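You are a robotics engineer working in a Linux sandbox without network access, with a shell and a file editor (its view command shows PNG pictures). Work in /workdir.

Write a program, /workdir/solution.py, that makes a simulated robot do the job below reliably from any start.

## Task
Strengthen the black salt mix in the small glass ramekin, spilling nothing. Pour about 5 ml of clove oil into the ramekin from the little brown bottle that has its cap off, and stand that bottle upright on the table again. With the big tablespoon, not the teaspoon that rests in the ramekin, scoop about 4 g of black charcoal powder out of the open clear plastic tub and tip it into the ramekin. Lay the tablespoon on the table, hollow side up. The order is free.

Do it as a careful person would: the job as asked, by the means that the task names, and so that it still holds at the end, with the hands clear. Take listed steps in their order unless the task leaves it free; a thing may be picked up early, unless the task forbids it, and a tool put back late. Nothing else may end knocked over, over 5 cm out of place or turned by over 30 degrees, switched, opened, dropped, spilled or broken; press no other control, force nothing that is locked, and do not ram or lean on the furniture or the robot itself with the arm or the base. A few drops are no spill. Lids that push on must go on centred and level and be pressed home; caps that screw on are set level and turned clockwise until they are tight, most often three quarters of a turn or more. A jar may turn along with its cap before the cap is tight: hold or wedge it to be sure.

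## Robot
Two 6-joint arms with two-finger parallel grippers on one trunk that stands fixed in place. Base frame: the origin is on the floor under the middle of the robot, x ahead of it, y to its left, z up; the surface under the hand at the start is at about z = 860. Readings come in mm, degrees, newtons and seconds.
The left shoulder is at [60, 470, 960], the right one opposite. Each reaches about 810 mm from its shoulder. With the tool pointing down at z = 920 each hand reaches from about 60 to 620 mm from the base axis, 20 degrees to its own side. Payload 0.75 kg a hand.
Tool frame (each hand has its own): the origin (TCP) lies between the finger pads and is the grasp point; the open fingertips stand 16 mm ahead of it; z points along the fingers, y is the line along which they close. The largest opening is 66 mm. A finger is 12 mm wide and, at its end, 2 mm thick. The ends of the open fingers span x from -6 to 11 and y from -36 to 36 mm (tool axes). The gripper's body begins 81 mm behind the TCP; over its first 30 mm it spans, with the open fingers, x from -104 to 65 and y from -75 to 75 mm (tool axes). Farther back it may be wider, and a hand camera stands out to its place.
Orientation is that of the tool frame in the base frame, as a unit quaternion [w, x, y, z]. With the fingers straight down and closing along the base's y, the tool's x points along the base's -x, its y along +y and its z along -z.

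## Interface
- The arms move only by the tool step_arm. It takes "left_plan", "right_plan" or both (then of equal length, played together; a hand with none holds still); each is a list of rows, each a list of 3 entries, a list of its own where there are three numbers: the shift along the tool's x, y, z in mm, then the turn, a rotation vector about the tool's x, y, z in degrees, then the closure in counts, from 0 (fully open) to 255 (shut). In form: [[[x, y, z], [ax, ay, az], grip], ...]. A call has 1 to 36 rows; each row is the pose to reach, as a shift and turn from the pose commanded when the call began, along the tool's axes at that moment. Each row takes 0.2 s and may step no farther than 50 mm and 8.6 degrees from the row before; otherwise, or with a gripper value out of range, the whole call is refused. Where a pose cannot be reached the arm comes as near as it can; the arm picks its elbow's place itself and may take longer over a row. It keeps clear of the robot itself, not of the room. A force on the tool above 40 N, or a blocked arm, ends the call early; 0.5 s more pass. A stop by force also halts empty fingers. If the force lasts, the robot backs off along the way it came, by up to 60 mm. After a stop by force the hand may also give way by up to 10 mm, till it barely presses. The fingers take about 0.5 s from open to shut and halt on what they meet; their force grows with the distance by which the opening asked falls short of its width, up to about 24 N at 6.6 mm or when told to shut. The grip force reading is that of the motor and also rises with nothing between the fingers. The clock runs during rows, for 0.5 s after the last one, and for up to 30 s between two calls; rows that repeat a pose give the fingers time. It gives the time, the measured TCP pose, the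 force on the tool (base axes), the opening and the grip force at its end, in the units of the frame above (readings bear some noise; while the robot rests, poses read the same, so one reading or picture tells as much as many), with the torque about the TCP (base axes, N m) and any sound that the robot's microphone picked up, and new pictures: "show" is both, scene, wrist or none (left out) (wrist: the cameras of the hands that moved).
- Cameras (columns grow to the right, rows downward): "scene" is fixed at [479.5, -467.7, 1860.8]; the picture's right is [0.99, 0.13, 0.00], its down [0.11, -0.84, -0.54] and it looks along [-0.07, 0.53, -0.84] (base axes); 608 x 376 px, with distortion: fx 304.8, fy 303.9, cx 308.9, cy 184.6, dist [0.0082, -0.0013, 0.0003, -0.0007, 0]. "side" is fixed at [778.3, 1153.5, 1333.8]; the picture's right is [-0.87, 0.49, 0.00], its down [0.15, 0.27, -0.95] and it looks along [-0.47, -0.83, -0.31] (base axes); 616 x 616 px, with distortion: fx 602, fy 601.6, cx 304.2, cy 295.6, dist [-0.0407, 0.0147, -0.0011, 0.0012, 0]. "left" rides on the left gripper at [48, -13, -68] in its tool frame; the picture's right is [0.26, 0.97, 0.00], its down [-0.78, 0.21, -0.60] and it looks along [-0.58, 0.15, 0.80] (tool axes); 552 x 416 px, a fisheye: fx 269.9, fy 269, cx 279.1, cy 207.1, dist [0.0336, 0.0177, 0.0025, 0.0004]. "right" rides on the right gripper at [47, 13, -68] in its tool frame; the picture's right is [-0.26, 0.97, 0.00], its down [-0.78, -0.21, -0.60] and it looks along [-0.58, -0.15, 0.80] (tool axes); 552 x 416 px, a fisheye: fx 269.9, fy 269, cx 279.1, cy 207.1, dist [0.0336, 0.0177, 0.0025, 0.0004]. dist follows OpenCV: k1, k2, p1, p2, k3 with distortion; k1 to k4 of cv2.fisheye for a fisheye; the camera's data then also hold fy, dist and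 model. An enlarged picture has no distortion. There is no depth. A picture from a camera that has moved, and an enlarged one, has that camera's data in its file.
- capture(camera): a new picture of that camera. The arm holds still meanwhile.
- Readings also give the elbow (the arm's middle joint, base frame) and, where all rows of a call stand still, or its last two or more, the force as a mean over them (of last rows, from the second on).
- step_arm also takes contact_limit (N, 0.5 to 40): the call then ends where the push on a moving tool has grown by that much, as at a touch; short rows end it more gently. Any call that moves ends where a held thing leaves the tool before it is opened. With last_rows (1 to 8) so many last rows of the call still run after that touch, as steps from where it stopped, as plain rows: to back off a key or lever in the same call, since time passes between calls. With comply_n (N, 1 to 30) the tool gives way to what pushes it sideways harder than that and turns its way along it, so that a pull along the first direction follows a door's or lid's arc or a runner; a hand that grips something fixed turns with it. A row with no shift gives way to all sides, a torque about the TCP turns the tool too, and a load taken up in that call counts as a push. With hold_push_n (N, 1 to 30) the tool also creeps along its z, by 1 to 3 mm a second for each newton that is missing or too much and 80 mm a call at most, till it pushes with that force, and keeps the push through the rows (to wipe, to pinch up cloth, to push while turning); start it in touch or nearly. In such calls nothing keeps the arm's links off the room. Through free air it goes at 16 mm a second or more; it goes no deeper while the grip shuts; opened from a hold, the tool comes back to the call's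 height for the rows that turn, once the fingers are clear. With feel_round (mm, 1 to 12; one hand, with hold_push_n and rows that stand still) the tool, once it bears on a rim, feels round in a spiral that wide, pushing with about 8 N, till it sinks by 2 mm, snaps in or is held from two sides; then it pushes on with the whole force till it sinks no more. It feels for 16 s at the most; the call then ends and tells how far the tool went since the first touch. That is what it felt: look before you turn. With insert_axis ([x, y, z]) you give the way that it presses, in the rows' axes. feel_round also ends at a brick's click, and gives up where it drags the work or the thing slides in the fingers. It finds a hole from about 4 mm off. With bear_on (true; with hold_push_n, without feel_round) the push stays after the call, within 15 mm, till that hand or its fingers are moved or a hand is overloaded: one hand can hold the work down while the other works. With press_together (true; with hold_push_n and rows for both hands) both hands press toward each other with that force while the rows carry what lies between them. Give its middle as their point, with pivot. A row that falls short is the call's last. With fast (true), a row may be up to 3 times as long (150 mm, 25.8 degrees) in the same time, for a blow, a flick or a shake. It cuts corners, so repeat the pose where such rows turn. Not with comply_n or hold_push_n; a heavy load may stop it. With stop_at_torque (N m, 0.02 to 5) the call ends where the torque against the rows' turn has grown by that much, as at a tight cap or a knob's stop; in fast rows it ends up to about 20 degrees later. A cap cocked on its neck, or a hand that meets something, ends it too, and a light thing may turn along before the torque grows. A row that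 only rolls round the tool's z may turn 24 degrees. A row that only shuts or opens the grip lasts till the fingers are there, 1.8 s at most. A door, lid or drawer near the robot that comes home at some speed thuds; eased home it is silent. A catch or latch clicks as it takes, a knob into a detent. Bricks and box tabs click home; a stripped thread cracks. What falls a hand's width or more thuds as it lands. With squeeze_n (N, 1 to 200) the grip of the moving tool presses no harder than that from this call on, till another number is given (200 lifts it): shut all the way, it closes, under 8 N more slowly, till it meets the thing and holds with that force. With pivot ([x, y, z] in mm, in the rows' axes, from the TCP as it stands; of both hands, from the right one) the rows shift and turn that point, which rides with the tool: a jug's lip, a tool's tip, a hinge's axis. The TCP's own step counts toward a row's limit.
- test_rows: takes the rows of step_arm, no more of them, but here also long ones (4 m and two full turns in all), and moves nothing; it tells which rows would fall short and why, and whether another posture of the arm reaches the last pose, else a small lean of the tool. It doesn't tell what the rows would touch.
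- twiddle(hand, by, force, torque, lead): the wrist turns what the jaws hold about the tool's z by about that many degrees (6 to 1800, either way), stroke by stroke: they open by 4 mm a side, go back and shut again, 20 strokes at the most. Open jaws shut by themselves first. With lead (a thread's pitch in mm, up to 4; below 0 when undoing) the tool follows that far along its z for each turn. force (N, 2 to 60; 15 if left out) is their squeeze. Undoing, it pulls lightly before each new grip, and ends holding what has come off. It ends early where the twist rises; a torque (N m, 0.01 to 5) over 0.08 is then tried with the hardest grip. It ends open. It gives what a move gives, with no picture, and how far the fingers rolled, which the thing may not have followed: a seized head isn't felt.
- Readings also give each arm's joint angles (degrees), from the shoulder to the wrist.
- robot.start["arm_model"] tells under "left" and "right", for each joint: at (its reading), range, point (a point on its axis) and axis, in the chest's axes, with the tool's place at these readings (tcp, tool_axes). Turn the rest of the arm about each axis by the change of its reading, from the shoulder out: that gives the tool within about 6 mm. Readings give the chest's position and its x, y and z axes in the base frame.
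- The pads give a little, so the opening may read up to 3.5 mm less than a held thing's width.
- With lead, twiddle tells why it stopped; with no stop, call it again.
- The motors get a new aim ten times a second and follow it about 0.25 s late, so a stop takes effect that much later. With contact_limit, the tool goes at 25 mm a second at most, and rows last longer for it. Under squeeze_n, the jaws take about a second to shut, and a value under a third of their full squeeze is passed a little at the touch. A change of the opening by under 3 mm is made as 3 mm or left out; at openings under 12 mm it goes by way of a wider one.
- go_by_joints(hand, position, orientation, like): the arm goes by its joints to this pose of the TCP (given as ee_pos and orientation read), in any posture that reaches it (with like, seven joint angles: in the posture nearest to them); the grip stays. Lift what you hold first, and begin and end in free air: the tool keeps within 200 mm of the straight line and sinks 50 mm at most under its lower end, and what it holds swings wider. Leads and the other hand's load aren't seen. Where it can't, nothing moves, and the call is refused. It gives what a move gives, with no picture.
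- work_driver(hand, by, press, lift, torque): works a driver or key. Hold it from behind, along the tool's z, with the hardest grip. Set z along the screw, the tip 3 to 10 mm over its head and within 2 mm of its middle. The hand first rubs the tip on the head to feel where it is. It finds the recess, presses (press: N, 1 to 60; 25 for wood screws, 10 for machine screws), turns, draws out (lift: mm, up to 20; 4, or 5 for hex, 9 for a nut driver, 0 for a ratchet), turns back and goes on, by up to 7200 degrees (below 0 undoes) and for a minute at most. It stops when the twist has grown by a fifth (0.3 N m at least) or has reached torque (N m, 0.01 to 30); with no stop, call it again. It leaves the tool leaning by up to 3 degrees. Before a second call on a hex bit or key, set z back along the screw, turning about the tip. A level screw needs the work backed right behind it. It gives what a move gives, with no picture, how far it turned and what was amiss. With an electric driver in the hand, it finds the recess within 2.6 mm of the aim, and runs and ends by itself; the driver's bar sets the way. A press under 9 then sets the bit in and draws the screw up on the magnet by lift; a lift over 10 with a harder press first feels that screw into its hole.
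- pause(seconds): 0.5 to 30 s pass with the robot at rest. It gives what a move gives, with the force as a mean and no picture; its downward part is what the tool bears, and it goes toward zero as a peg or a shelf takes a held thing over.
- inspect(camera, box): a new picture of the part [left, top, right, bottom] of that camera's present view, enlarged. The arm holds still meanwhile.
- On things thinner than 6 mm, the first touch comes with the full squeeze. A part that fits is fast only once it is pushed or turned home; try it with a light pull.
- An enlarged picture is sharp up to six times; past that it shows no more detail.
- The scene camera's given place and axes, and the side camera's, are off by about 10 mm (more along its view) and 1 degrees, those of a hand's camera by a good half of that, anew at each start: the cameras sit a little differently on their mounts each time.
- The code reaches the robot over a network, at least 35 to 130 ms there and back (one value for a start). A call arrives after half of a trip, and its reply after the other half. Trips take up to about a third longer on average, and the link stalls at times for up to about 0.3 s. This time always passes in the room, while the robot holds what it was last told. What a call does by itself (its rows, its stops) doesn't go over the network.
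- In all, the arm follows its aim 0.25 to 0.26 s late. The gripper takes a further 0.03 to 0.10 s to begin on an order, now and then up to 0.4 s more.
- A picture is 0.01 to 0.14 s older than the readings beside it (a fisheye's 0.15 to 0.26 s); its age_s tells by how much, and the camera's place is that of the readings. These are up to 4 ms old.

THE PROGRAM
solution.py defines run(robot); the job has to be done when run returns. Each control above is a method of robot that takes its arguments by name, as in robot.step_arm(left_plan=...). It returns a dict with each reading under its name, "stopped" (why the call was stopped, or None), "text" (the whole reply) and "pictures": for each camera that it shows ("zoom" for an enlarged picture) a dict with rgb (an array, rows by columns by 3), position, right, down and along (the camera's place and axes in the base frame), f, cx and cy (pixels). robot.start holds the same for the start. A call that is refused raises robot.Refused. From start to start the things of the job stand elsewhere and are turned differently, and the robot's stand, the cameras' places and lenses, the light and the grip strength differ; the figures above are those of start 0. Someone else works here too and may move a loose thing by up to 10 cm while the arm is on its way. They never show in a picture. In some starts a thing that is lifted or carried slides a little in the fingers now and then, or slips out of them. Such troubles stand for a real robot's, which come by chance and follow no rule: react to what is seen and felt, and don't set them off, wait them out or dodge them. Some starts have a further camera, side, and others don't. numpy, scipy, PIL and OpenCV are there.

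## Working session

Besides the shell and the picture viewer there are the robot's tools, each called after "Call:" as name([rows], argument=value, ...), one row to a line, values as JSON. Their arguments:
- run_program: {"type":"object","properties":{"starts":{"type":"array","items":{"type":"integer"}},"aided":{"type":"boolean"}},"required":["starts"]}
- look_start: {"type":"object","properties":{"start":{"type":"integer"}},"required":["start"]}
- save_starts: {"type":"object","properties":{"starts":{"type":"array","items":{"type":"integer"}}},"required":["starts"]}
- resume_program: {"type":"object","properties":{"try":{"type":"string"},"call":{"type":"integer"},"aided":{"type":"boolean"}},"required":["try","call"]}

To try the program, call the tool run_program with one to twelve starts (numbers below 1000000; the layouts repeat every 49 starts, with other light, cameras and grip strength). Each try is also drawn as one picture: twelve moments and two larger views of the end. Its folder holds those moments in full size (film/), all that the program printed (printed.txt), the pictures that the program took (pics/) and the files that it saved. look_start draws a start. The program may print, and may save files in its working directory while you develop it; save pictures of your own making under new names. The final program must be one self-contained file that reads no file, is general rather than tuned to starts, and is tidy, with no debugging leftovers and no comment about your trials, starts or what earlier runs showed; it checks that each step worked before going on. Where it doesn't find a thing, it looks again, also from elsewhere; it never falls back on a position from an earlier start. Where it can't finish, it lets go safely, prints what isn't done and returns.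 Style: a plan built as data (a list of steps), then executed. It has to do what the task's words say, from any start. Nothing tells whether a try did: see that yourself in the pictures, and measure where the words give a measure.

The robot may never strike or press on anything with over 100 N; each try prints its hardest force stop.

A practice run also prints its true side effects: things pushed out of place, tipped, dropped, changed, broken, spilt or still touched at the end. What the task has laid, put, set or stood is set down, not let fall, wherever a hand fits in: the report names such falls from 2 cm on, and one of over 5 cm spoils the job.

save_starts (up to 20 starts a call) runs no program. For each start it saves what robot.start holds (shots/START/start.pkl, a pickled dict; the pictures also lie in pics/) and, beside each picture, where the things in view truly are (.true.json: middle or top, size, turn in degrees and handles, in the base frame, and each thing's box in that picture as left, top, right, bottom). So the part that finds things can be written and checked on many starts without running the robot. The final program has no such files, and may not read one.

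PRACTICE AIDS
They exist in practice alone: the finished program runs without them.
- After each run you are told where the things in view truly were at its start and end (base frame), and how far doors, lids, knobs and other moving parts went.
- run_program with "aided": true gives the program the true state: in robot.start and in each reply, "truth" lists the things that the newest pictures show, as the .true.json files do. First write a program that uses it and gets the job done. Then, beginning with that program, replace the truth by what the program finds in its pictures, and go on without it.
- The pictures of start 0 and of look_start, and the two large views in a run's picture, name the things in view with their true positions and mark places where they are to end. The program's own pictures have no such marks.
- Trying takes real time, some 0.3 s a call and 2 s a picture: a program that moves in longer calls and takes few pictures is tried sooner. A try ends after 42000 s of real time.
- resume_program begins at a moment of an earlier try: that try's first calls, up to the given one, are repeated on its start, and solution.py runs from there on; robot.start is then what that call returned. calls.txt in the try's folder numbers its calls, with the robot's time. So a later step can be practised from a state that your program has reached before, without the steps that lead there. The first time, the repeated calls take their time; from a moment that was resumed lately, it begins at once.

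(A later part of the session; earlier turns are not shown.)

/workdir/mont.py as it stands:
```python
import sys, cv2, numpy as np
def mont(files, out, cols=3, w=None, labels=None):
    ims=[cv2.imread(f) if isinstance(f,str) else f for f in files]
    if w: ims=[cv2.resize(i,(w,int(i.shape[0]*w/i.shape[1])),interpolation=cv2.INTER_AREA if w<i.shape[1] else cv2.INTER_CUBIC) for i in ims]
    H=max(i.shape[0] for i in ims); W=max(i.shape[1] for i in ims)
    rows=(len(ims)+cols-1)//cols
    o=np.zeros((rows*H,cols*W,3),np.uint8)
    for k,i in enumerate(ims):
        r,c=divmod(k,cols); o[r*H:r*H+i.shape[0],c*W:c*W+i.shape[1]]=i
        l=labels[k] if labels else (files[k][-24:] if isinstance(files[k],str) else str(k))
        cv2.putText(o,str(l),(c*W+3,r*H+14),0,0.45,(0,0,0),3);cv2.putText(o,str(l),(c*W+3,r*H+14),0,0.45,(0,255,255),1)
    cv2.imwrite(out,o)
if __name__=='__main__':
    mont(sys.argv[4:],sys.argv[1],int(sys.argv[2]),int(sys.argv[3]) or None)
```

```bash
cd /workdir && ls -R runs/003_start1 | head -70; head -c 600 runs/003_start1/printed.txt; cat runs/003_start1/calls.txt; python3 mont.py v/a.jpg 3 0 $(ls runs/003_start1/pics/*zoom.png | head -6)
```

```text
runs/003_start1:
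calls.txt
film
film.png
pics
printed.txt
solution.py

runs/003_start1/film:
00_0s.png
01_0s.png
02_0s.png
03_0s.png
04_0s.png
05_0s.png
06_1s.png
07_1s.png
08_1s.png
09_1s.png
10_1s.png
11_1s.png

runs/003_start1/pics:
000_left.json
000_left.png
000_right.json
000_right.png
000_scene.json
000_scene.png
000_side.json
000_side.png
001_zoom.json
001_zoom.png
002_zoom.json
002_zoom.png
003_zoom.json
003_zoom.png
004_zoom.json
004_zoom.png
005_zoom.json
005_zoom.png
006_zoom.json
006_zoom.png
007_zoom.json
007_zoom.png
/workdir/runs/003_start1 True 3.13.15 (main, Aug  5 2026, 12:25:43) [GCC 15.3.0]
[{"name": "clove oil bottle", "centre": [357.0, 316.0, 890.0], "size": [26.0, 26.0, 60.0], "yaw": -107.0, "tilt": 0, "foot_top_z": [860.0, 920.0]}, {"name": "glass ramekin", "centre": [284.0, 50.0, 879.0], "size": [86.0, 83.0, 38.0], "yaw": -90.0, "tilt": 0, "foot_top_z": [860.0, 898.0]}, {"name": "oak table", "top": [662.0, -236.0, 860.0], "size": [1740.0, 840.0], "yaw": -89.0}, {"name": "tablespoon", "centre": [390.0, -342.0, 869.0], "size": [199.0, 42.0, 18.0], "yaw": -82.0, "tilt": 0, "foot_top_z": [860.0, 8781 0.1 s inspect
2 0.1 s inspect
3 0.2 s inspect
4 0.4 s inspect
5 0.5 s inspect
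6 0.6 s inspect
7 0.6 s inspect
```

View /workdir/v/a.jpg

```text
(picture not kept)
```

```bash
mkdir -p /workdir/src && cd /workdir
cat > src/a_geom.py <<'E'
import cv2
import numpy as np
from scipy import ndimage
from scipy.optimize import least_squares
from scipy.spatial.transform import Rotation

UP = np.array([0.0, 0.0, 1.0])


# ---------------------------------------------------------------- geometry

def unit(v):
    v = np.asarray(v, float)
    return v / np.linalg.norm(v, axis=-1, keepdims=True)


def turn(vector):
    """Rotation matrix of a rotation vector in degrees."""
    return Rotation.from_rotvec(np.asarray(vector, float), degrees=True).as_matrix()


def turn_vector(matrix):
    return Rotation.from_matrix(matrix).as_rotvec(degrees=True)


def pose(axes=None, origin=(0, 0, 0)):
    out = np.eye(4)
    if axes is not None:
        out[:3, :3] = axes
    out[:3, 3] = origin
    return out


def inverse(t):
    return pose(t[:3, :3].T, -t[:3, :3].T @ t[:3, 3])


def apply(t, points):
    return np.asarray(points, float) @ t[:3, :3].T + t[:3, 3]


def shifted(t, shift):
    return pose(None, shift) @ t


def turned_about(t, vector, point):
    r = turn(vector)
    return pose(r, point - r @ point) @ t


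def blend(a, b, share):
    r = a[:3, :3] @ turn(share * turn_vector(a[:3, :3].T @ b[:3, :3]))
    return pose(r, a[:3, 3] + share * (b[:3, 3] - a[:3, 3]))


def gap(a, b):
    """Distance in mm and angle in degrees between two poses."""
    return (np.linalg.norm(a[:3, 3] - b[:3, 3]),
            np.linalg.norm(turn_vector(a[:3, :3].T @ b[:3, :3])))


def level(heading):
    return np.array([np.cos(np.radians(heading)), np.sin(np.radians(heading)), 0.0])


def heading_of(v):
    return np.degrees(np.arctan2(v[1], v[0]))


def wrap(angle):
    return (angle + 180.0) % 360.0 - 180.0


def tool_axes(heading, pitch, roll=0.0):
    """Fingers point along heading, pitch degrees below level; roll 0 has the camera underneath."""
    return turn([0, 0, heading]) @ turn([0, 90 + pitch, 0]) @ turn([0, 0, roll])


# ---------------------------------------------------------------- cameras

class View:
    """A picture with its lens and the pose of its camera."""

    def __init__(self, picture):
        self.rgb = np.asarray(picture["rgb"], np.uint8)
        self.height, self.width = self.rgb.shape[:2]
        self.focal = np.array([picture["f"], picture.get("fy", picture["f"])], float)
        self.centre = np.array([picture["cx"], picture["cy"]], float)
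        self.model = picture.get("model")
        self.dist = np.asarray(picture.get("dist", np.zeros(5)), float)
        u, _, vt = np.linalg.svd(np.column_stack([picture[k] for k in ("right", "down", "along")]))
        self.pose = pose(u @ vt, picture["position"])

    def lens(self, local):
        """Pixels of points given in the camera's own axes."""
        x, y, z = local[..., 0], local[..., 1], local[..., 2]
        k = self.dist
        if self.model == "fisheye":
            r = np.hypot(x, y) + 1e-9
            a = np.arctan2(r, z)
            s = a * a
            scale = a * (1 + s * (k[0] + s * (k[1] + s * (k[2] + s * k[3])))) / r
            x, y = x * scale, y * scale
        else:
            z = np.maximum(z, 0.3 * np.hypot(x, y) + 1e-6)
            x, y = x / z, y / z
            if self.model == "radial":
                s = np.minimum(x * x + y * y, 2.0)
                scale = 1 + s * (k[0] + s * (k[1] + s * k[4]))
                x, y = (x * scale + 2 * k[2] * x * y + k[3] * (s + 2 * x * x),
                        y * scale + 2 * k[3] * x * y + k[2] * (s + 2 * y * y))
        return np.stack([x, y], -1) * self.focal + self.centre

    def pixels(self, points):
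        return self.lens(apply(inverse(self.pose), points))

    def rays(self, pixels):
        pixels = np.asarray(pixels, float)
        m = (pixels - self.centre) / self.focal
        if self.model == "fisheye":
            r = np.linalg.norm(m, axis=-1, keepdims=True) + 1e-9
            table = np.linspace(0, 1.6, 400)
            bent = table * np.polyval(np.r_[self.dist[3::-1], 1.0], table ** 2)
            a = np.interp(r, bent, table)
            local = np.concatenate([m / r * np.sin(a), np.cos(a)], -1)
        else:
            if self.model == "radial":
                m = cv2.undistortPoints(m.reshape(-1, 1, 2), np.eye(3), self.dist).reshape(m.shape)
            local = unit(np.concatenate([m, np.ones_like(m[..., :1])], -1))
        return local @ self.pose[:3, :3].T

    def on_plane(self, pixels, z):
        rays = self.rays(pixels)
        return self.pose[:3, 3] + rays * (z - self.pose[2, 3]) / rays[..., 2:]

    def inside(self, pixels, margin=0):
        u, v = pixels[..., 0], pixels[..., 1]
        return (u >= margin) & (v >= margin) & (u <= self.width - 1 - margin) & (v <= self.height - 1 - margin)


# ---------------------------------------------------------------- kinematics

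class Kinematics:
    """Closed-form model of one arm, with its measures taken from the robot's own description."""

    def __init__(self, start, side):
        model = start["arm_model"][side]
        points = np.array(model["point"]) + start["chest position"]
        self.shoulder = points[1]
        self.upper = np.linalg.norm(points[3] - points[1])
        self.fore = np.linalg.norm(points[5] - points[3])
        self.hand = np.linalg.norm(np.array(model["tcp"]) + start["chest position"] - points[5])
        self.lean = np.degrees(np.arcsin((points[3, 2] - points[1, 2]) / self.upper)) + model["at"][1]
        mirror = np.sign(model["axis"][0][2])
        self.signs = np.array([mirror, 1, 1, 1, mirror, 1, mirror])
        self.limits = np.array(model["range"], float)

    def forward(self, joints):
        q = np.asarray(joints) * self.signs
        base = turn([0, 0, q[0]])
        elbow = self.shoulder + base @ turn([0, q[1] - self.lean, 0]) @ [self.upper, 0, 0]
        fore = base @ turn([0, q[1] + q[3], 0])
        axes = fore @ turn([0, 0, q[4]]) @ turn([0, q[5], 0]) @ turn([0, 0, q[6]])
        return pose(axes, elbow + self.fore * fore[:, 2] + self.hand * axes[:, 2])

    def solve(self, target, flipped=False):
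        """Joint angles for a tool pose, and the room in degrees or mm that is left to the nearest limit."""
        w = target[:3, 3] - self.hand * target[:3, 2] - self.shoulder
        far = np.linalg.norm(w)
        bend = np.arccos(np.clip((far ** 2 - self.upper ** 2 - self.fore ** 2) / (2 * self.upper * self.fore), -1, 1))
        rise = np.arcsin(w[2] / far) + np.arctan2(self.fore * np.sin(bend), self.upper + self.fore * np.cos(bend))
        yaw, slope = np.arctan2(w[1], w[0]), np.pi / 2 - rise + bend
        cy, sy, cs, ss = np.cos(yaw), np.sin(yaw), np.cos(slope), np.sin(slope)
        m = np.array([[cy * cs, sy * cs, -ss], [-sy, cy, 0], [cy * ss, sy * ss, cs]]) @ target[:3, :3]
        s = -1.0 if flipped else 1.0
        lift = np.radians(self.lean) - rise
        q = self.signs * np.degrees([yaw, lift, 0, slope - lift, np.arctan2(s * m[1, 2], s * m[0, 2]),
                                     s * np.arccos(np.clip(m[2, 2], -1, 1)), np.arctan2(s * m[2, 1], -s * m[2, 0])])
        room = np.delete(np.minimum(q - self.limits[:, 0], self.limits[:, 1] - q), 2).min()
        return q, min(room, self.upper + self.fore - far)
E
cat > dev.py <<'E'
"""development helpers (not part of the solution)"""
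import pickle, json, glob, os, sys
exec(open('/workdir/src/a_geom.py').read())
np.set_printoptions(precision=2, suppress=True, linewidth=200)
def read_pose(r, side):
    w,x,y,z=r[side+'_orientation']
    return pose(Rotation.from_quat([x,y,z,w]).as_matrix(), r[side+'_ee_pos'])
def truth_of(r):
    return {t['name']:t for t in r.get('truth',[]) if 'centre' in t}
class Rec:
    """records every call"""
    def __init__(s, robot):
        s.robot=robot; s.start=robot.start; s.Refused=robot.Refused; s.n=0; s.f=open('log.pkl','wb'); pickle.dump(('start',{},robot.start),s.f)
    def __getattr__(s,name):
        def f(**k):
            r=getattr(s.robot,name)(**k); s.n+=1; pickle.dump((name,k,r),s.f); s.f.flush(); return r
        return f
def load_log(d):
    if isinstance(d,int): d=glob.glob('/workdir/runs/%03d_*'%d)[0]
    out=[]
    with open(d+'/log.pkl','rb') as f:
        while True:
            try: out.append(pickle.load(f))
            except EOFError: return out
class DArm:
    def __init__(s, robot, side, start=None):
        s.robot=robot; s.side=side; s.kin=Kinematics(start or robot.start,side); s.last=robot.start
        s.cmd=read_pose(robot.start,side); s.grip=0
    @property
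    def pose(s): return read_pose(s.last,s.side)
    def go(s, *targets, step=30, deg=8, hold=0, grip=None, **k):
        if grip is not None: s.grip=grip
        rows=[]; a=s.cmd; inv=inverse(s.cmd)
        for t in targets:
            d,an=gap(a,t); n=max(1,int(np.ceil(max(d/step,an/deg))))
            rows+=[blend(a,t,(i+1)/n) for i in range(n)]; a=t
        rows+=[a]*hold
        while rows:
            part,rows=rows[:20],rows[20:]
            inv=inverse(s.cmd)
            plan=[[(inv@t)[:3,3].tolist(),turn_vector((inv@t)[:3,:3]).tolist(),s.grip] for t in part]
            kk=dict(k)
            if rows: kk.pop('show',None)
            s.last=s.robot.step_arm(**{s.side+'_plan':plan},**kk); s.cmd=part[-1]
            if s.last['stopped']:
                print('STOP',s.last['stopped']); s.cmd=s.pose; break
        return s.last
    def joints(s,t,like=None):
        x,y,z,w=Rotation.from_matrix(t[:3,:3]).as_quat()
        q,room=s.kin.solve(t)
        s.last=s.robot.go_by_joints(hand=s.side,position=t[:3,3].tolist(),orientation=[w,x,y,z],like=(q if like is None else like).tolist()); s.cmd=t
        return s.last
    def report(s,tag=''):
        p=s.pose
        print(tag,'t',s.last['time'],'err',p[:3,3]-s.cmd[:3,3],turn_vector(p[:3,:3]@s.cmd[:3,:3].T),'q',s.last[s.side+'_joint angles'],'dq',np.array(s.last[s.side+'_joint angles'])-s.kin.solve(s.cmd)[0],'F',s.last[s.side+'_wrist_force'],'w',s.last[s.side+'_width'])
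E
python3 - <<'E'
from dev import *
for i in (0,3):
  s=pickle.load(open(f'shots/{i}/start.pkl','rb'))
  for side in ('left','right'):
    k=Kinematics(s,side); q=s[side+'_joint angles']; print(gap(k.forward(q),read_pose(s,side)), k.solve(read_pose(s,side)), q)
for i in range(0,36,4):
  s=pickle.load(open(f'shots/{i}/start.pkl','rb'))
  for side in ('left','right'):
    v=View(s['pictures'][side]); m=inverse(read_pose(s,side))@v.pose; print(i,side,m[:3,3],turn_vector(m[:3,:3]),v.focal,v.centre,v.dist*100)
E
python3 mont.py v/a.jpg 4 450 $(for i in 1 2 3 4 5 6; do echo shots/$i/pics/000_left.png shots/$i/pics/000_right.png; done)
```

```text
(np.float64(0.2706990195774526), np.float64(0.07869775228505824)) (array([-54.79,   1.18,   0.  ,  80.64,   0.02,  99.  , -54.67]), np.float64(26.998878564058302)) [-54.8, 1.2, 0.0, 80.6, 0.0, 99.1, -54.7]
(np.float64(0.2411193665326816), np.float64(0.19926805214327228)) (array([ 62.64,  42.53,   0.  ,  15.24,  -0.2 , 123.3 ,  62.53]), np.float64(0.37151573879384614)) [62.6, 42.9, 0.0, 14.5, 0.0, 123.7, 62.5]
(np.float64(0.5544843756107287), np.float64(0.03577324601569171)) (array([ 59.75,  13.13,   0.  ,  57.18,   0.01, 110.36,  59.64]), np.float64(15.640783185526047)) [59.7, 13.1, 0.0, 57.3, 0.0, 110.3, 59.6]
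(np.float64(0.2113139416485889), np.float64(0.15441290762150822)) (array([ 50.44,   9.54,   0.  ,  69.2 ,  -0.1 , 101.91,  50.42]), np.float64(24.085681619277935)) [50.4, 9.5, 0.0, 69.3, 0.0, 101.8, 50.3]
0 left [ 47.07 -12.92 -67.67] [-31.2  -23.97  72.38] [269.9 269. ] [279.1 207.1] [3.36 1.77 0.25 0.04]
0 right [ 47.51  12.67 -68.36] [-25.73 -33.23 100.72] [269.9 269. ] [279.1 207.1] [3.36 1.77 0.25 0.04]
4 left [ 48.18 -12.72 -67.34] [-31.34 -23.89  72.31] [269.9 269. ] [279.1 207.1] [3.36 1.77 0.25 0.04]
4 right [ 47.2   12.7  -68.35] [-25.78 -33.25 100.77] [269.9 269. ] [279.1 207.1] [3.36 1.77 0.25 0.04]
8 left [ 47.14 -12.35 -67.53] [-31.13 -23.91  72.45] [269.9 269. ] [279.1 207.1] [3.36 1.77 0.25 0.04]
8 right [ 47.68  12.39 -68.09] [-25.65 -33.39 100.77] [269.9 269. ] [279.1 207.1] [3.36 1.77 0.25 0.04]
12 left [ 47.41 -12.37 -67.57] [-31.1  -23.98  72.39] [269.9 269. ] [279.1 207.1] [3.36 1.77 0.25 0.04]
12 right [ 47.4   12.9  -68.35] [-25.53 -33.39 100.82] [269.9 269. ] [279.1 207.1] [3.36 1.77 0.25 0.04]
16 left [ 47.1  -12.4  -67.48] [-31.17 -24.02  72.4 ] [269.9 269. ] [279.1 207.1] [3.36 1.77 0.25 0.04]
16 right [ 47.66  12.54 -68.42] [-25.56 -33.38 100.9 ] [269.9 269. ] [279.1 207.1] [3.36 1.77 0.25 0.04]
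20 left [ 47.74 -12.16 -67.42] [-31.36 -24.03  72.29] [269.9 269. ] [279.1 207.1] [3.36 1.77 0.25 0.04]
20 right [ 47.21  12.35 -68.32] [-25.85 -33.52 100.64] [269.9 269. ] [279.1 207.1] [3.36 1.77 0.25 0.04]
24 left [ 46.82 -12.89 -67.3 ] [-31.25 -23.95  72.43] [269.9 269. ] [279.1 207.1] [3.36 1.77 0.25 0.04]
24 right [ 47.25  12.87 -68.47] [-25.71 -33.27 100.88] [269.9 269. ] [279.1 207.1] [3.36 1.77 0.25 0.04]
28 left [ 47.08 -12.45 -67.92] [-31.19 -24.04  72.35] [269.9 269. ] [279.1 207.1] [3.36 1.77 0.25 0.04]
28 right [ 47.51  12.58 -68.27] [-25.78 -33.36 100.73] [269.9 269. ] [279.1 207.1] [3.36 1.77 0.25 0.04]
32 left [ 47.38 -11.99 -67.26] [-31.22 -24.11  72.51] [269.9 269. ] [279.1 207.1] [3.36 1.77 0.25 0.04]
32 right [ 47.65  12.39 -68.  ] [-25.9  -33.47 100.83] [269.9 269. ] [279.1 207.1] [3.36 1.77 0.25 0.04]
```

View /workdir/v/a.jpg

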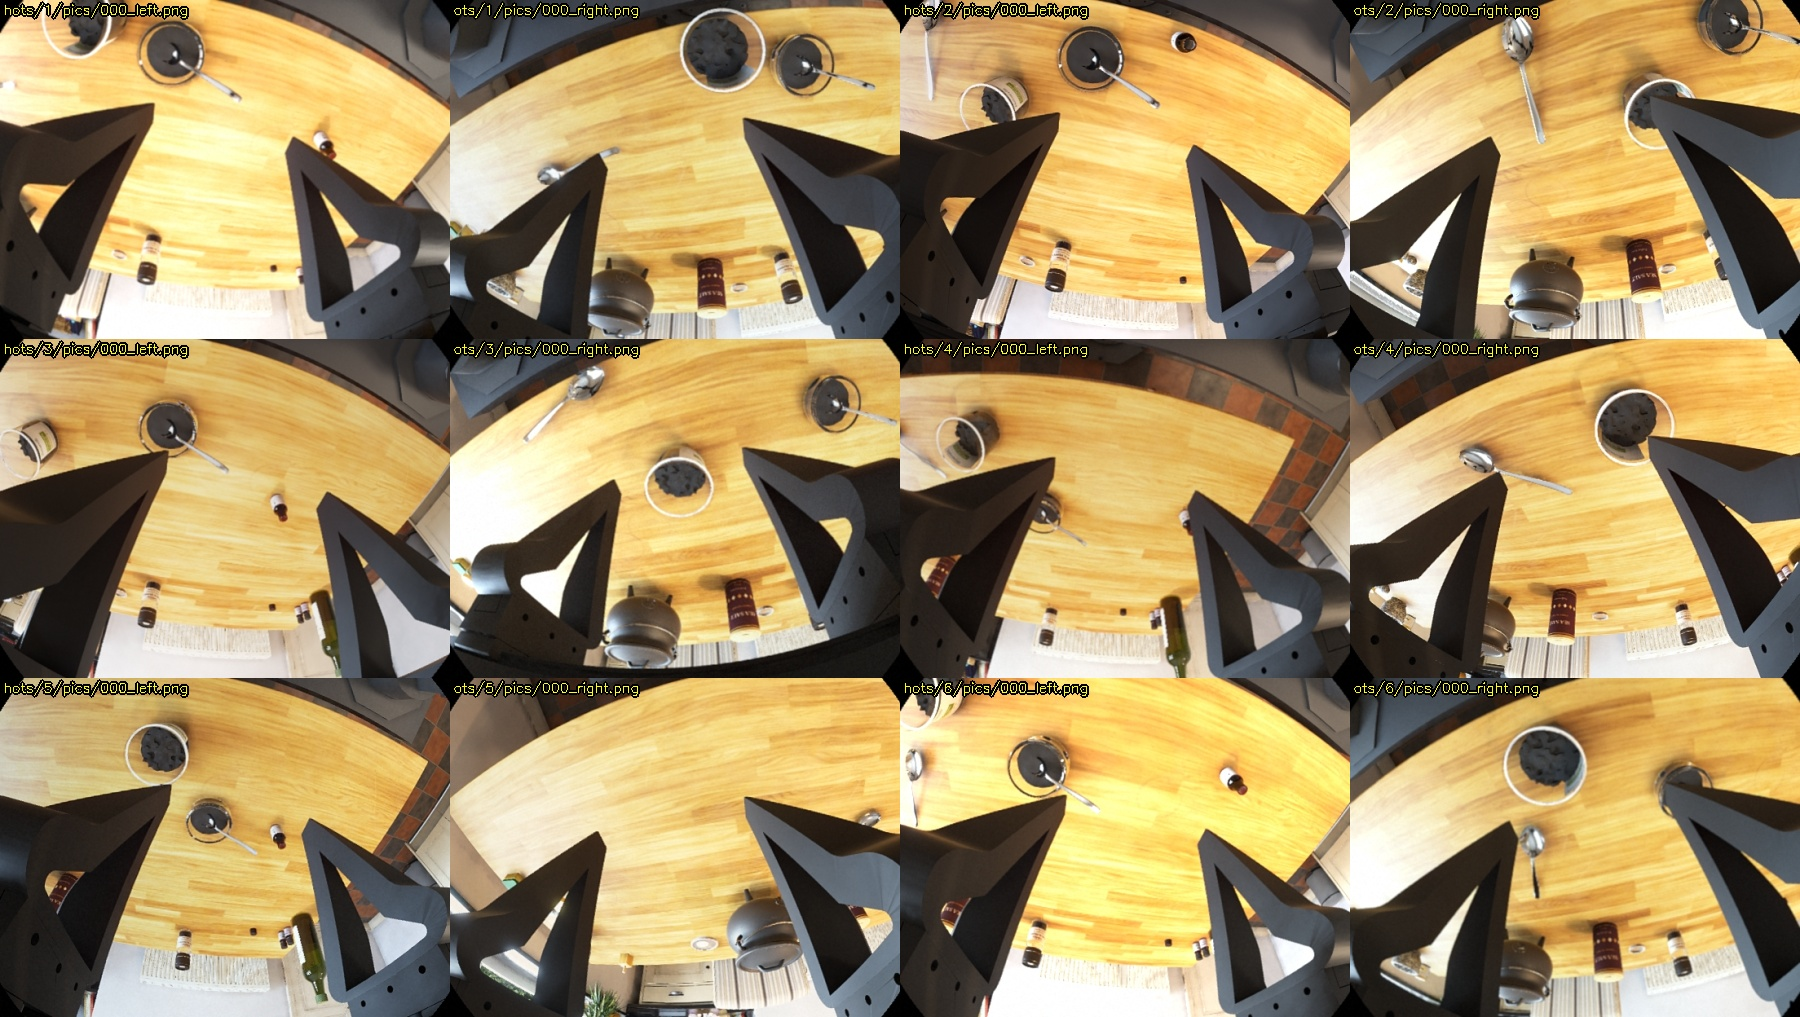

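```bash
cd /workdir && cat > solution.py <<'E'
import sys; sys.path.insert(0,'/workdir')
from dev import *
import time
def run(robot):
    robot=Rec(robot)
    rng=np.random.default_rng(0)
    t0=time.time()
    for side,sg in (('right',-1),('left',1)):
        a=DArm(robot,side)
        other=DArm(robot,'left') if side=='right' else None
        if other:
            other.go(pose(tool_axes(0,90),[300,560,1120]))
        for roll0 in (0,150):
          n=0
          while n<11:
            aim=np.array([470+rng.uniform(-80,80),sg*rng.uniform(0,250),860])
            h=heading_of(aim-a.kin.shoulder)+rng.uniform(-50,50)
            R=tool_axes(h,rng.uniform(75,115) if roll0==0 else rng.uniform(25,80),roll0+rng.uniform(-30,30))
            along=R@[-0.58,0.15*sg,0.8]
            p=aim-along*rng.uniform(130,230)
            t=pose(R,p)
            if p[2]<990 or a.kin.solve(t)[1]<8: continue
            if n==0:
                a.go(shifted(a.cmd,[0,0,max(0,1100-a.cmd[2,3])]))
                try: a.joints(shifted(t,[0,0,60])); a.report('J')
                except robot.Refused as e: print(e); continue
            r=a.go(t,hold=2,show='wrist'); a.report(side); n+=1
        a.go(shifted(a.cmd,[0,0,max(0,1100-a.cmd[2,3])]))
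        a.joints(pose(tool_axes(0,90),[300,sg*560,1120])); a.report('J')
    print(r['text'])
    r=robot.capture(camera='scene'); r=robot.capture(camera='side')
    print(time.time()-t0)
E
```

```text
(no output)
```

Call:
run_program(starts=[14,9], aided=true)

```text
start 14: the program ran to its end; ended at 125 s after 61 calls; force stops 0; side effects: none; picture: runs/004_start14/film.png
truly, at the start (base frame, mm): clove oil bottle middle [455.0, 245.0, 890.0], turned -93.0 degrees; glass ramekin middle [500.0, 93.0, 879.0], turned -90.0 degrees; oak table top [712.0, -236.0, 860.0], turned -89.0 degrees; tablespoon middle [559.0, -223.0, 869.0], turned -118.0 degrees; charcoal tub middle [441.0, -61.0, 902.0], turned 178.0 degrees; teaspoon middle [512.0, 129.0, 897.0], turned -106.0 degrees
truly, at the end (base frame, mm): clove oil bottle middle [455.0, 245.0, 890.0], turned -93.0 degrees; glass ramekin middle [500.0, 93.0, 879.0], turned -90.0 degrees; oak table top [712.0, -236.0, 860.0], turned -89.0 degrees; tablespoon middle [559.0, -223.0, 869.0], turned -118.0 degrees; charcoal tub middle [441.0, -61.0, 902.0], turned 178.0 degrees
truly, parts that move: cauldron handle turns from 0 (shut) to 207 (open) degrees: -0 at the start, -0 to -0 on the way, -0 at the end
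.0, 100.9, 8.0, 41.9, -174.9] dq [  -2.51  -26.48    0.     36.97   -4.15  -35.49 -311.87] F [-14.1, 7.6, -7.1] w 65.9
left t 108.0 err [-78.06  19.68   1.68] [-19.96  -6.09  51.  ] q [45.8, -6.7, 0.0, 106.0, -31.8, 65.5, -28.1] dq [ 11.38 -10.85   0.    14.14 -15.8    6.47  72.54] F [-2.9, 5.3, -9.2] w 65.9
left t 110.2 err [-108.17  -49.64   -8.68] [-21.6   -6.12  51.26] q [67.3, -9.0, 0.0, 139.9, -80.8, 62.7, 9.0] dq [  54.31    2.89    0.      7.   -152.3    44.23 -129.89] F [3.6, -3.7, 4.6] w 65.9
left t 112.4 err [-32.76  86.82  36.94] [-20.9   -6.04  51.01] q [33.5, 13.0, 0.0, 79.3, -17.9, 71.2, -65.9] dq [ -5.63 -18.32   0.    21.94  -0.31  -6.23  51.21] F [-16.1, 9.9, -7.9] w 65.9
left t 114.6 err [-5.92 57.13 32.  ] [-19.82  -5.43  51.42] q [39.1, -2.7, 0.0, 108.7, -38.4, 28.9, -66.0] dq [  7.77 -13.86   0.    19.15 -58.88 -18.15 100.67] F [12.3, -11.1, 3.1] w 65.9
left t 116.5 err [-69.26  36.27   4.82] [-19.93  -5.23  50.94] q [31.6, -4.5, 0.0, 108.7, -8.8, 47.8, -87.5] dq [  3.47 -22.01   0.    31.27  -9.51 -21.77  62.03] F [2.8, -3.2, -6.7] w 65.9
left t 118.7 err [47.47 31.74 60.88] [-20.81  -5.93  51.24] q [55.6, 13.9, 0.0, 89.8, -63.8, 59.4, -60.5] dq [  5.72   8.67   0.   -18.4  -25.25  37.48  63.36] F [-8.5, 15.1, -4.5] w 65.9
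left t 120.9 err [-10.62   2.08  25.86] [-19.82  -5.82  51.07] q [45.4, 5.3, 0.0, 97.5, -24.6, 55.1, -64.1] dq [  6.13  -4.97   0.     4.71 -16.32  -1.99  68.42] F [12.2, -14.4, 2.0] w 65.9
J t 124.4 err [ 4.8  1.2 -5.5] [-0.34  0.92 -0.69] q [-20.4, -17.1, 0.0, 97.5, 0.0, 100.6, -21.2] dq [ 0.18  1.32  0.   -0.13 -0.   -0.19 -0.62] F [12.4, 5.0, 7.7] w 65.9
time: 120.9
left_ee_pos: [430.5, 191.6, 1016.6]
left_orientation: [0.154, 0.832, 0.483, 0.222]
left_wrist_force: [12.2, -14.4, 2.0]
left_mean force: [12.0, -13.66, 2.42]
left_wrist_torque: [0.04, -0.08, 0.0]
left_width: 65.9
left_gripper_force: 0.1
left_joint angles: [45.4, 5.3, 0.0, 97.5, -24.6, 55.1, -64.1]
left_elbow: [120.9, 408.0, 1253.1]
right_ee_pos: [301.4, -560.4, 1114.8]
right_orientation: [-0.008, 0.001, 1.0, 0.002]
right_wrist_force: [1.6, -0.6, 0.5]
right_mean force: [2.4, -0.62, 0.14]
right_wrist_torque: [-0.02, -0.01, -0.03]
right_width: 65.9
right_gripper_force: 0.1
right_joint angles: [-20.5, -17.8, 0.0, 98.0, -0.1, 100.7, -20.4]
right_elbow: [27.0, -458.0, 1264.1]
left joints allow a turn about the tool's z of: [110.0, -240.0]
chest position: [-0.0, -0.1, 960.1]
chest axes: [[1.0, 0.0, 0.0], [0.0, 1.0, 0.0], [0.0, 0.0, 1.0]]
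136.1408941745758

start 9: the program ran to its end; ended at 127 s after 61 calls; force stops 0; side effects: none; picture: runs/004_start9/film.png
truly, at the start (base frame, mm): clove oil bottle middle [439.0, 319.0, 890.0], turned 1.0 degrees; glass ramekin middle [358.0, 50.0, 879.0], turned -90.0 degrees; oak table top [712.0, -236.0, 860.0], turned -89.0 degrees; tablespoon middle [474.0, -206.0, 869.0], turned -85.0 degrees; charcoal tub middle [354.0, -141.0, 902.0], turned -40.0 degrees; teaspoon middle [370.0, 86.0, 897.0], turned -106.0 degrees
truly, at the end (base frame, mm): clove oil bottle middle [439.0, 319.0, 890.0], turned 1.0 degrees; glass ramekin middle [358.0, 50.0, 879.0], turned -90.0 degrees; oak table top [712.0, -236.0, 860.0], turned -89.0 degrees; tablespoon middle [474.0, -206.0, 869.0], turned -85.0 degrees; charcoal tub middle [354.0, -141.0, 902.0], turned -40.0 degrees
truly, parts that move: cauldron handle turns from 0 (shut) to 207 (open) degrees: -0 at the start, -0 to -0 on the way, -0 at the end; grinder head turns from 0 (shut) to 360 (open) degrees: 0 at the start, 0 to 0 on the way, 0 at the end
, 100.8, 8.0, 42.0, -175.1] dq [  -2.54  -26.52    0.     36.95   -4.15  -35.43 -312.08] F [-14.3, 6.7, -6.4] w 66.0
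left t 109.3 err [-78.41  20.57   1.28] [-19.9   -5.94  51.05] q [45.7, -6.7, 0.0, 106.0, -31.6, 65.5, -28.4] dq [ 11.25 -10.89   0.    14.2  -15.61   6.44  72.24] F [-2.0, 3.7, -9.0] w 66.0
left t 111.6 err [-108.93  -48.85   -8.98] [-22.13  -6.2   51.24] q [67.3, -9.2, 0.0, 140.3, -81.2, 62.6, 9.8] dq [  54.26    2.67    0.      7.43 -152.68   44.14 -129.12] F [2.4, -0.9, 7.4] w 66.0
left t 113.8 err [-32.08  85.93  36.04] [-21.34  -5.98  50.69] q [33.4, 13.0, 0.0, 79.6, -17.7, 70.6, -65.9] dq [ -5.76 -18.37   0.    22.35  -0.11  -6.89  51.23] F [-15.7, 9.9, -7.6] w 66.0
left t 116.0 err [-6.76 56.75 32.  ] [-19.54  -5.56  51.39] q [39.2, -2.7, 0.0, 108.6, -38.4, 29.2, -66.2] dq [  7.84 -13.9    0.    19.12 -58.86 -17.88 100.44] F [13.6, -10.2, 3.3] w 66.0
left t 117.9 err [-69.88  35.7    4.22] [-19.71  -5.59  51.06] q [32.0, -4.5, 0.0, 109.0, -9.6, 47.7, -86.7] dq [  3.83 -22.05   0.    31.64 -10.31 -21.9   62.83] F [0.3, -1.8, -7.6] w 66.0
left t 120.3 err [47.95 31.43 61.88] [-20.87  -5.93  51.1 ] q [55.6, 13.9, 0.0, 89.6, -63.8, 59.4, -60.6] dq [  5.7    8.63   0.   -18.54 -25.28  37.46  63.3 ] F [-8.9, 15.6, -3.3] w 66.0
left t 122.6 err [-10.64   3.39  26.06] [-19.74  -6.05  51.37] q [45.4, 5.2, 0.0, 97.5, -24.8, 55.2, -63.8] dq [  6.1   -5.11   0.     4.78 -16.52  -1.92  68.72] F [11.1, -14.6, 2.9] w 66.0
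J t 126.2 err [ 4.9  1.6 -5.7] [-0.11  1.15 -0.46] q [-20.2, -17.0, 0.0, 97.4, -0.3, 100.7, -20.9] dq [ 0.31  1.44  0.   -0.23 -0.3  -0.11 -0.39] F [13.0, 3.5, 7.0] w 66.0
time: 122.6
left_ee_pos: [430.5, 192.9, 1016.8]
left_orientation: [0.153, 0.831, 0.485, 0.224]
left_wrist_force: [11.1, -14.6, 2.9]
left_mean force: [11.63, -13.94, 2.92]
left_wrist_torque: [0.34, 0.14, 0.19]
left_width: 66.0
left_gripper_force: 0.0
left_joint angles: [45.4, 5.2, 0.0, 97.5, -24.8, 55.2, -63.8]
left_elbow: [120.9, 408.0, 1253.0]
right_ee_pos: [301.1, -560.4, 1115.6]
right_orientation: [-0.008, 0.001, 1.0, 0.003]
right_wrist_force: [1.4, -0.2, -0.9]
right_mean force: [1.24, -0.5, -0.01]
right_wrist_torque: [-0.07, -0.05, -0.03]
right_width: 66.0
right_gripper_force: 0.1
right_joint angles: [-20.5, -17.7, 0.0, 97.8, -0.1, 100.9, -20.5]
right_elbow: [28.0, -458.2, 1264.0]
left joints allow a turn about the tool's z of: [110.0, -240.0]
chest position: [0.0, 0.2, 960.0]
chest axes: [[1.0, 0.0, 0.0], [0.0, 1.0, 0.0], [0.0, 0.0, 1.0]]
138.6541817188263
```

```bash
cd /workdir && head -40 runs/004_start14/printed.txt | sed 's/ q \[[^]]*\]//; s/ w 6.*//' | cut -c1-170 | sed -n '1,13p;27,33p'
cat > sfm.py <<'E'
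from dev import *
from scipy.sparse import lil_matrix
def ortho(v,z=860,x=(200,800),y=(-500,500),res=1.0):
    X,Y=np.meshgrid(np.arange(*x,res),np.arange(*y,res),indexing='ij')
    P=np.stack([X,Y,np.full_like(X,z)],-1); uv=v.pixels(P).astype(np.float32)
    im=cv2.remap(v.rgb,uv[...,0],uv[...,1],cv2.INTER_CUBIC)
    d=P-v.pose[:3,3]; dist=np.linalg.norm(d,axis=-1)
    ok=v.inside(uv,2)&(dist/v.focal[0]*dist/np.abs(d[...,2])<3.2)
    return im,ok
def hp(im,ok):
    f=im.astype(np.float32); wood=(f[...,0]>150)&(f[...,0]-f[...,2]>25)&ok
    wood=cv2.erode(wood.astype(np.uint8),np.ones((7,7)))
    g=f[...,1]+f[...,2]; w=wood.astype(np.float32)
    b=lambda a,s:cv2.GaussianBlur(a,(0,0),s)
    h=(b(g*w,1.2)/(b(w,1.2)+1e-3)-b(g*w,6)/(b(w,6)+1e-3))*w
    h=h/np.sqrt(b(h*h,12)/(b(w,12)+1e-3)+4)
    return h,wood
if __name__=='__main__':
    L=load_log('runs/004_start14')
    from mont import mont
    ims=[]
    for n,k,r in L[1:]:
        for c,p in r.get('pictures',{}).items():
            if c in('left','right'):
                im,ok=ortho(View(p)); h,w=hp(im,ok)
                for t in truth_of(L[0][2]).values(): cv2.circle(im,(int(t['centre'][1]+500),int(t['centre'][0]-200)),4,(255,0,255),-1)
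                ims+=[im[...,::-1],cv2.cvtColor(np.clip(128+50*h,0,255).astype(np.uint8),8)]
    mont(ims[:4]+ims[24:28],'v/a.jpg',2,750)
E
python3 sfm.py
```

```text
it found no way there; nothing moved
J t 7.2 err [-2.11 -0.93 -7.26] [-0.96  1.16 -0.31] dq [0.05 0.49 0.   0.49 0.08 0.61 0.43] F [-17.3, -17.1, -9.6]
right t 8.6 err [ -0.41   0.17 -23.96] [-2.09  2.04 -0.18] dq [ 0.05  2.58  0.   -0.07 -0.02  0.37  0.13] F [18.9, 18.8, 4.1]
right t 11.2 err [  1.06  -0.33 -21.75] [-1.97  1.41  0.13] dq [-0.26  2.23  0.    0.53  0.46 -0.29 -0.54] F [4.7, 6.9, -4.2]
right t 13.3 err [-1.33  0.13 -7.  ] [-0.99  0.37 -0.24] dq [ 0.24  0.27  0.    1.   -0.2  -0.27  0.32] F [-18.4, -22.2, -11.9]
right t 15.9 err [ 0.31  0.72 -8.13] [-1.22  1.4   0.32] dq [-0.27  1.67  0.   -0.11  0.42  0.34 -0.64] F [8.4, 9.9, 4.3]
right t 17.5 err [-1.65 -1.16 -3.97] [-0.48  0.42 -0.07] dq [ 0.06  0.08  0.    0.69 -0.19 -0.16  0.17] F [-10.5, -7.1, -8.0]
right t 19.5 err [-1.23  0.27 -5.89] [-0.43  0.64 -0.1 ] dq [ 0.09  0.28  0.    0.72  0.06 -0.17  0.07] F [-19.9, -13.8, -9.1]
right t 21.6 err [  0.53   1.16 -13.71] [-1.03  1.64 -0.4 ] dq [-0.04  1.96  0.    0.09  0.14 -0.07  0.26] F [14.9, 11.3, 2.8]
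right t 24.4 err [-0.99 -1.8  -5.09] [-0.8   0.84  0.24] dq [-0.07  0.42  0.    0.41 -0.21  0.44 -0.31] F [-16.0, -11.1, -6.6]
right t 28.0 err [-0.88 -1.23 -4.02] [-0.46  0.77 -0.23] dq [-0.12  0.33  0.    0.22  0.01  0.21  0.02] F [-7.3, -6.1, 0.4]
right t 31.8 err [ 0.25 -2.01 -6.81] [-0.9   0.76  0.22] dq [-0.12  0.5   0.    0.49  0.    0.21 -0.41] F [-17.5, -18.8, -10.1]
right t 33.6 err [  4.1    3.57 -19.93] [-1.56  1.47 -0.3 ] dq [ 0.17  2.51  0.    0.03 -0.34 -0.48  0.31] F [18.6, 13.4, 3.6]
J t 69.9 err [-0.69  1.78 -7.08] [ 0.66  1.01 -0.36] dq [-0.19  0.31  0.    0.9   0.28  0.05 -0.45] F [-17.8, 19.6, -11.0]
left t 71.5 err [  0.61  -0.12 -16.58] [ 1.39  1.73 -0.35] dq [-0.09  2.01  0.   -0.23  0.26  0.28 -0.44] F [16.4, -14.4, 5.2]
left t 74.2 err [  1.21  -0.85 -21.07] [1.89 1.67 0.56] dq [-0.05  2.55  0.   -0.25 -0.03  0.35  0.46] F [14.5, -17.1, 5.3]
left t 76.0 err [-3.79 -0.59 -5.91] [0.44 0.72 0.05] dq [ 0.25 -0.06  0.    1.2   0.22 -0.33  0.32] F [-19.3, 15.8, -9.7]
left t 78.2 err [  0.83  -1.22 -13.46] [ 1.6   1.58 -0.26] dq [-0.08  2.28  0.   -0.34  0.29  0.31 -0.49] F [11.2, -13.0, 3.7]
left t 79.8 err [-2.49  1.35 -6.69] [0.82 0.3  0.08] dq [ 0.22  0.09  0.    1.19 -0.2  -0.52  0.12] F [-16.9, 16.4, -7.8]
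left t 82.5 err [  1.24  -2.23 -17.2 ] [1.19 2.03 0.07] dq [ 0.25  2.3   0.   -0.08 -0.18  0.13  0.32] F [19.9, -10.5, 6.5]
```

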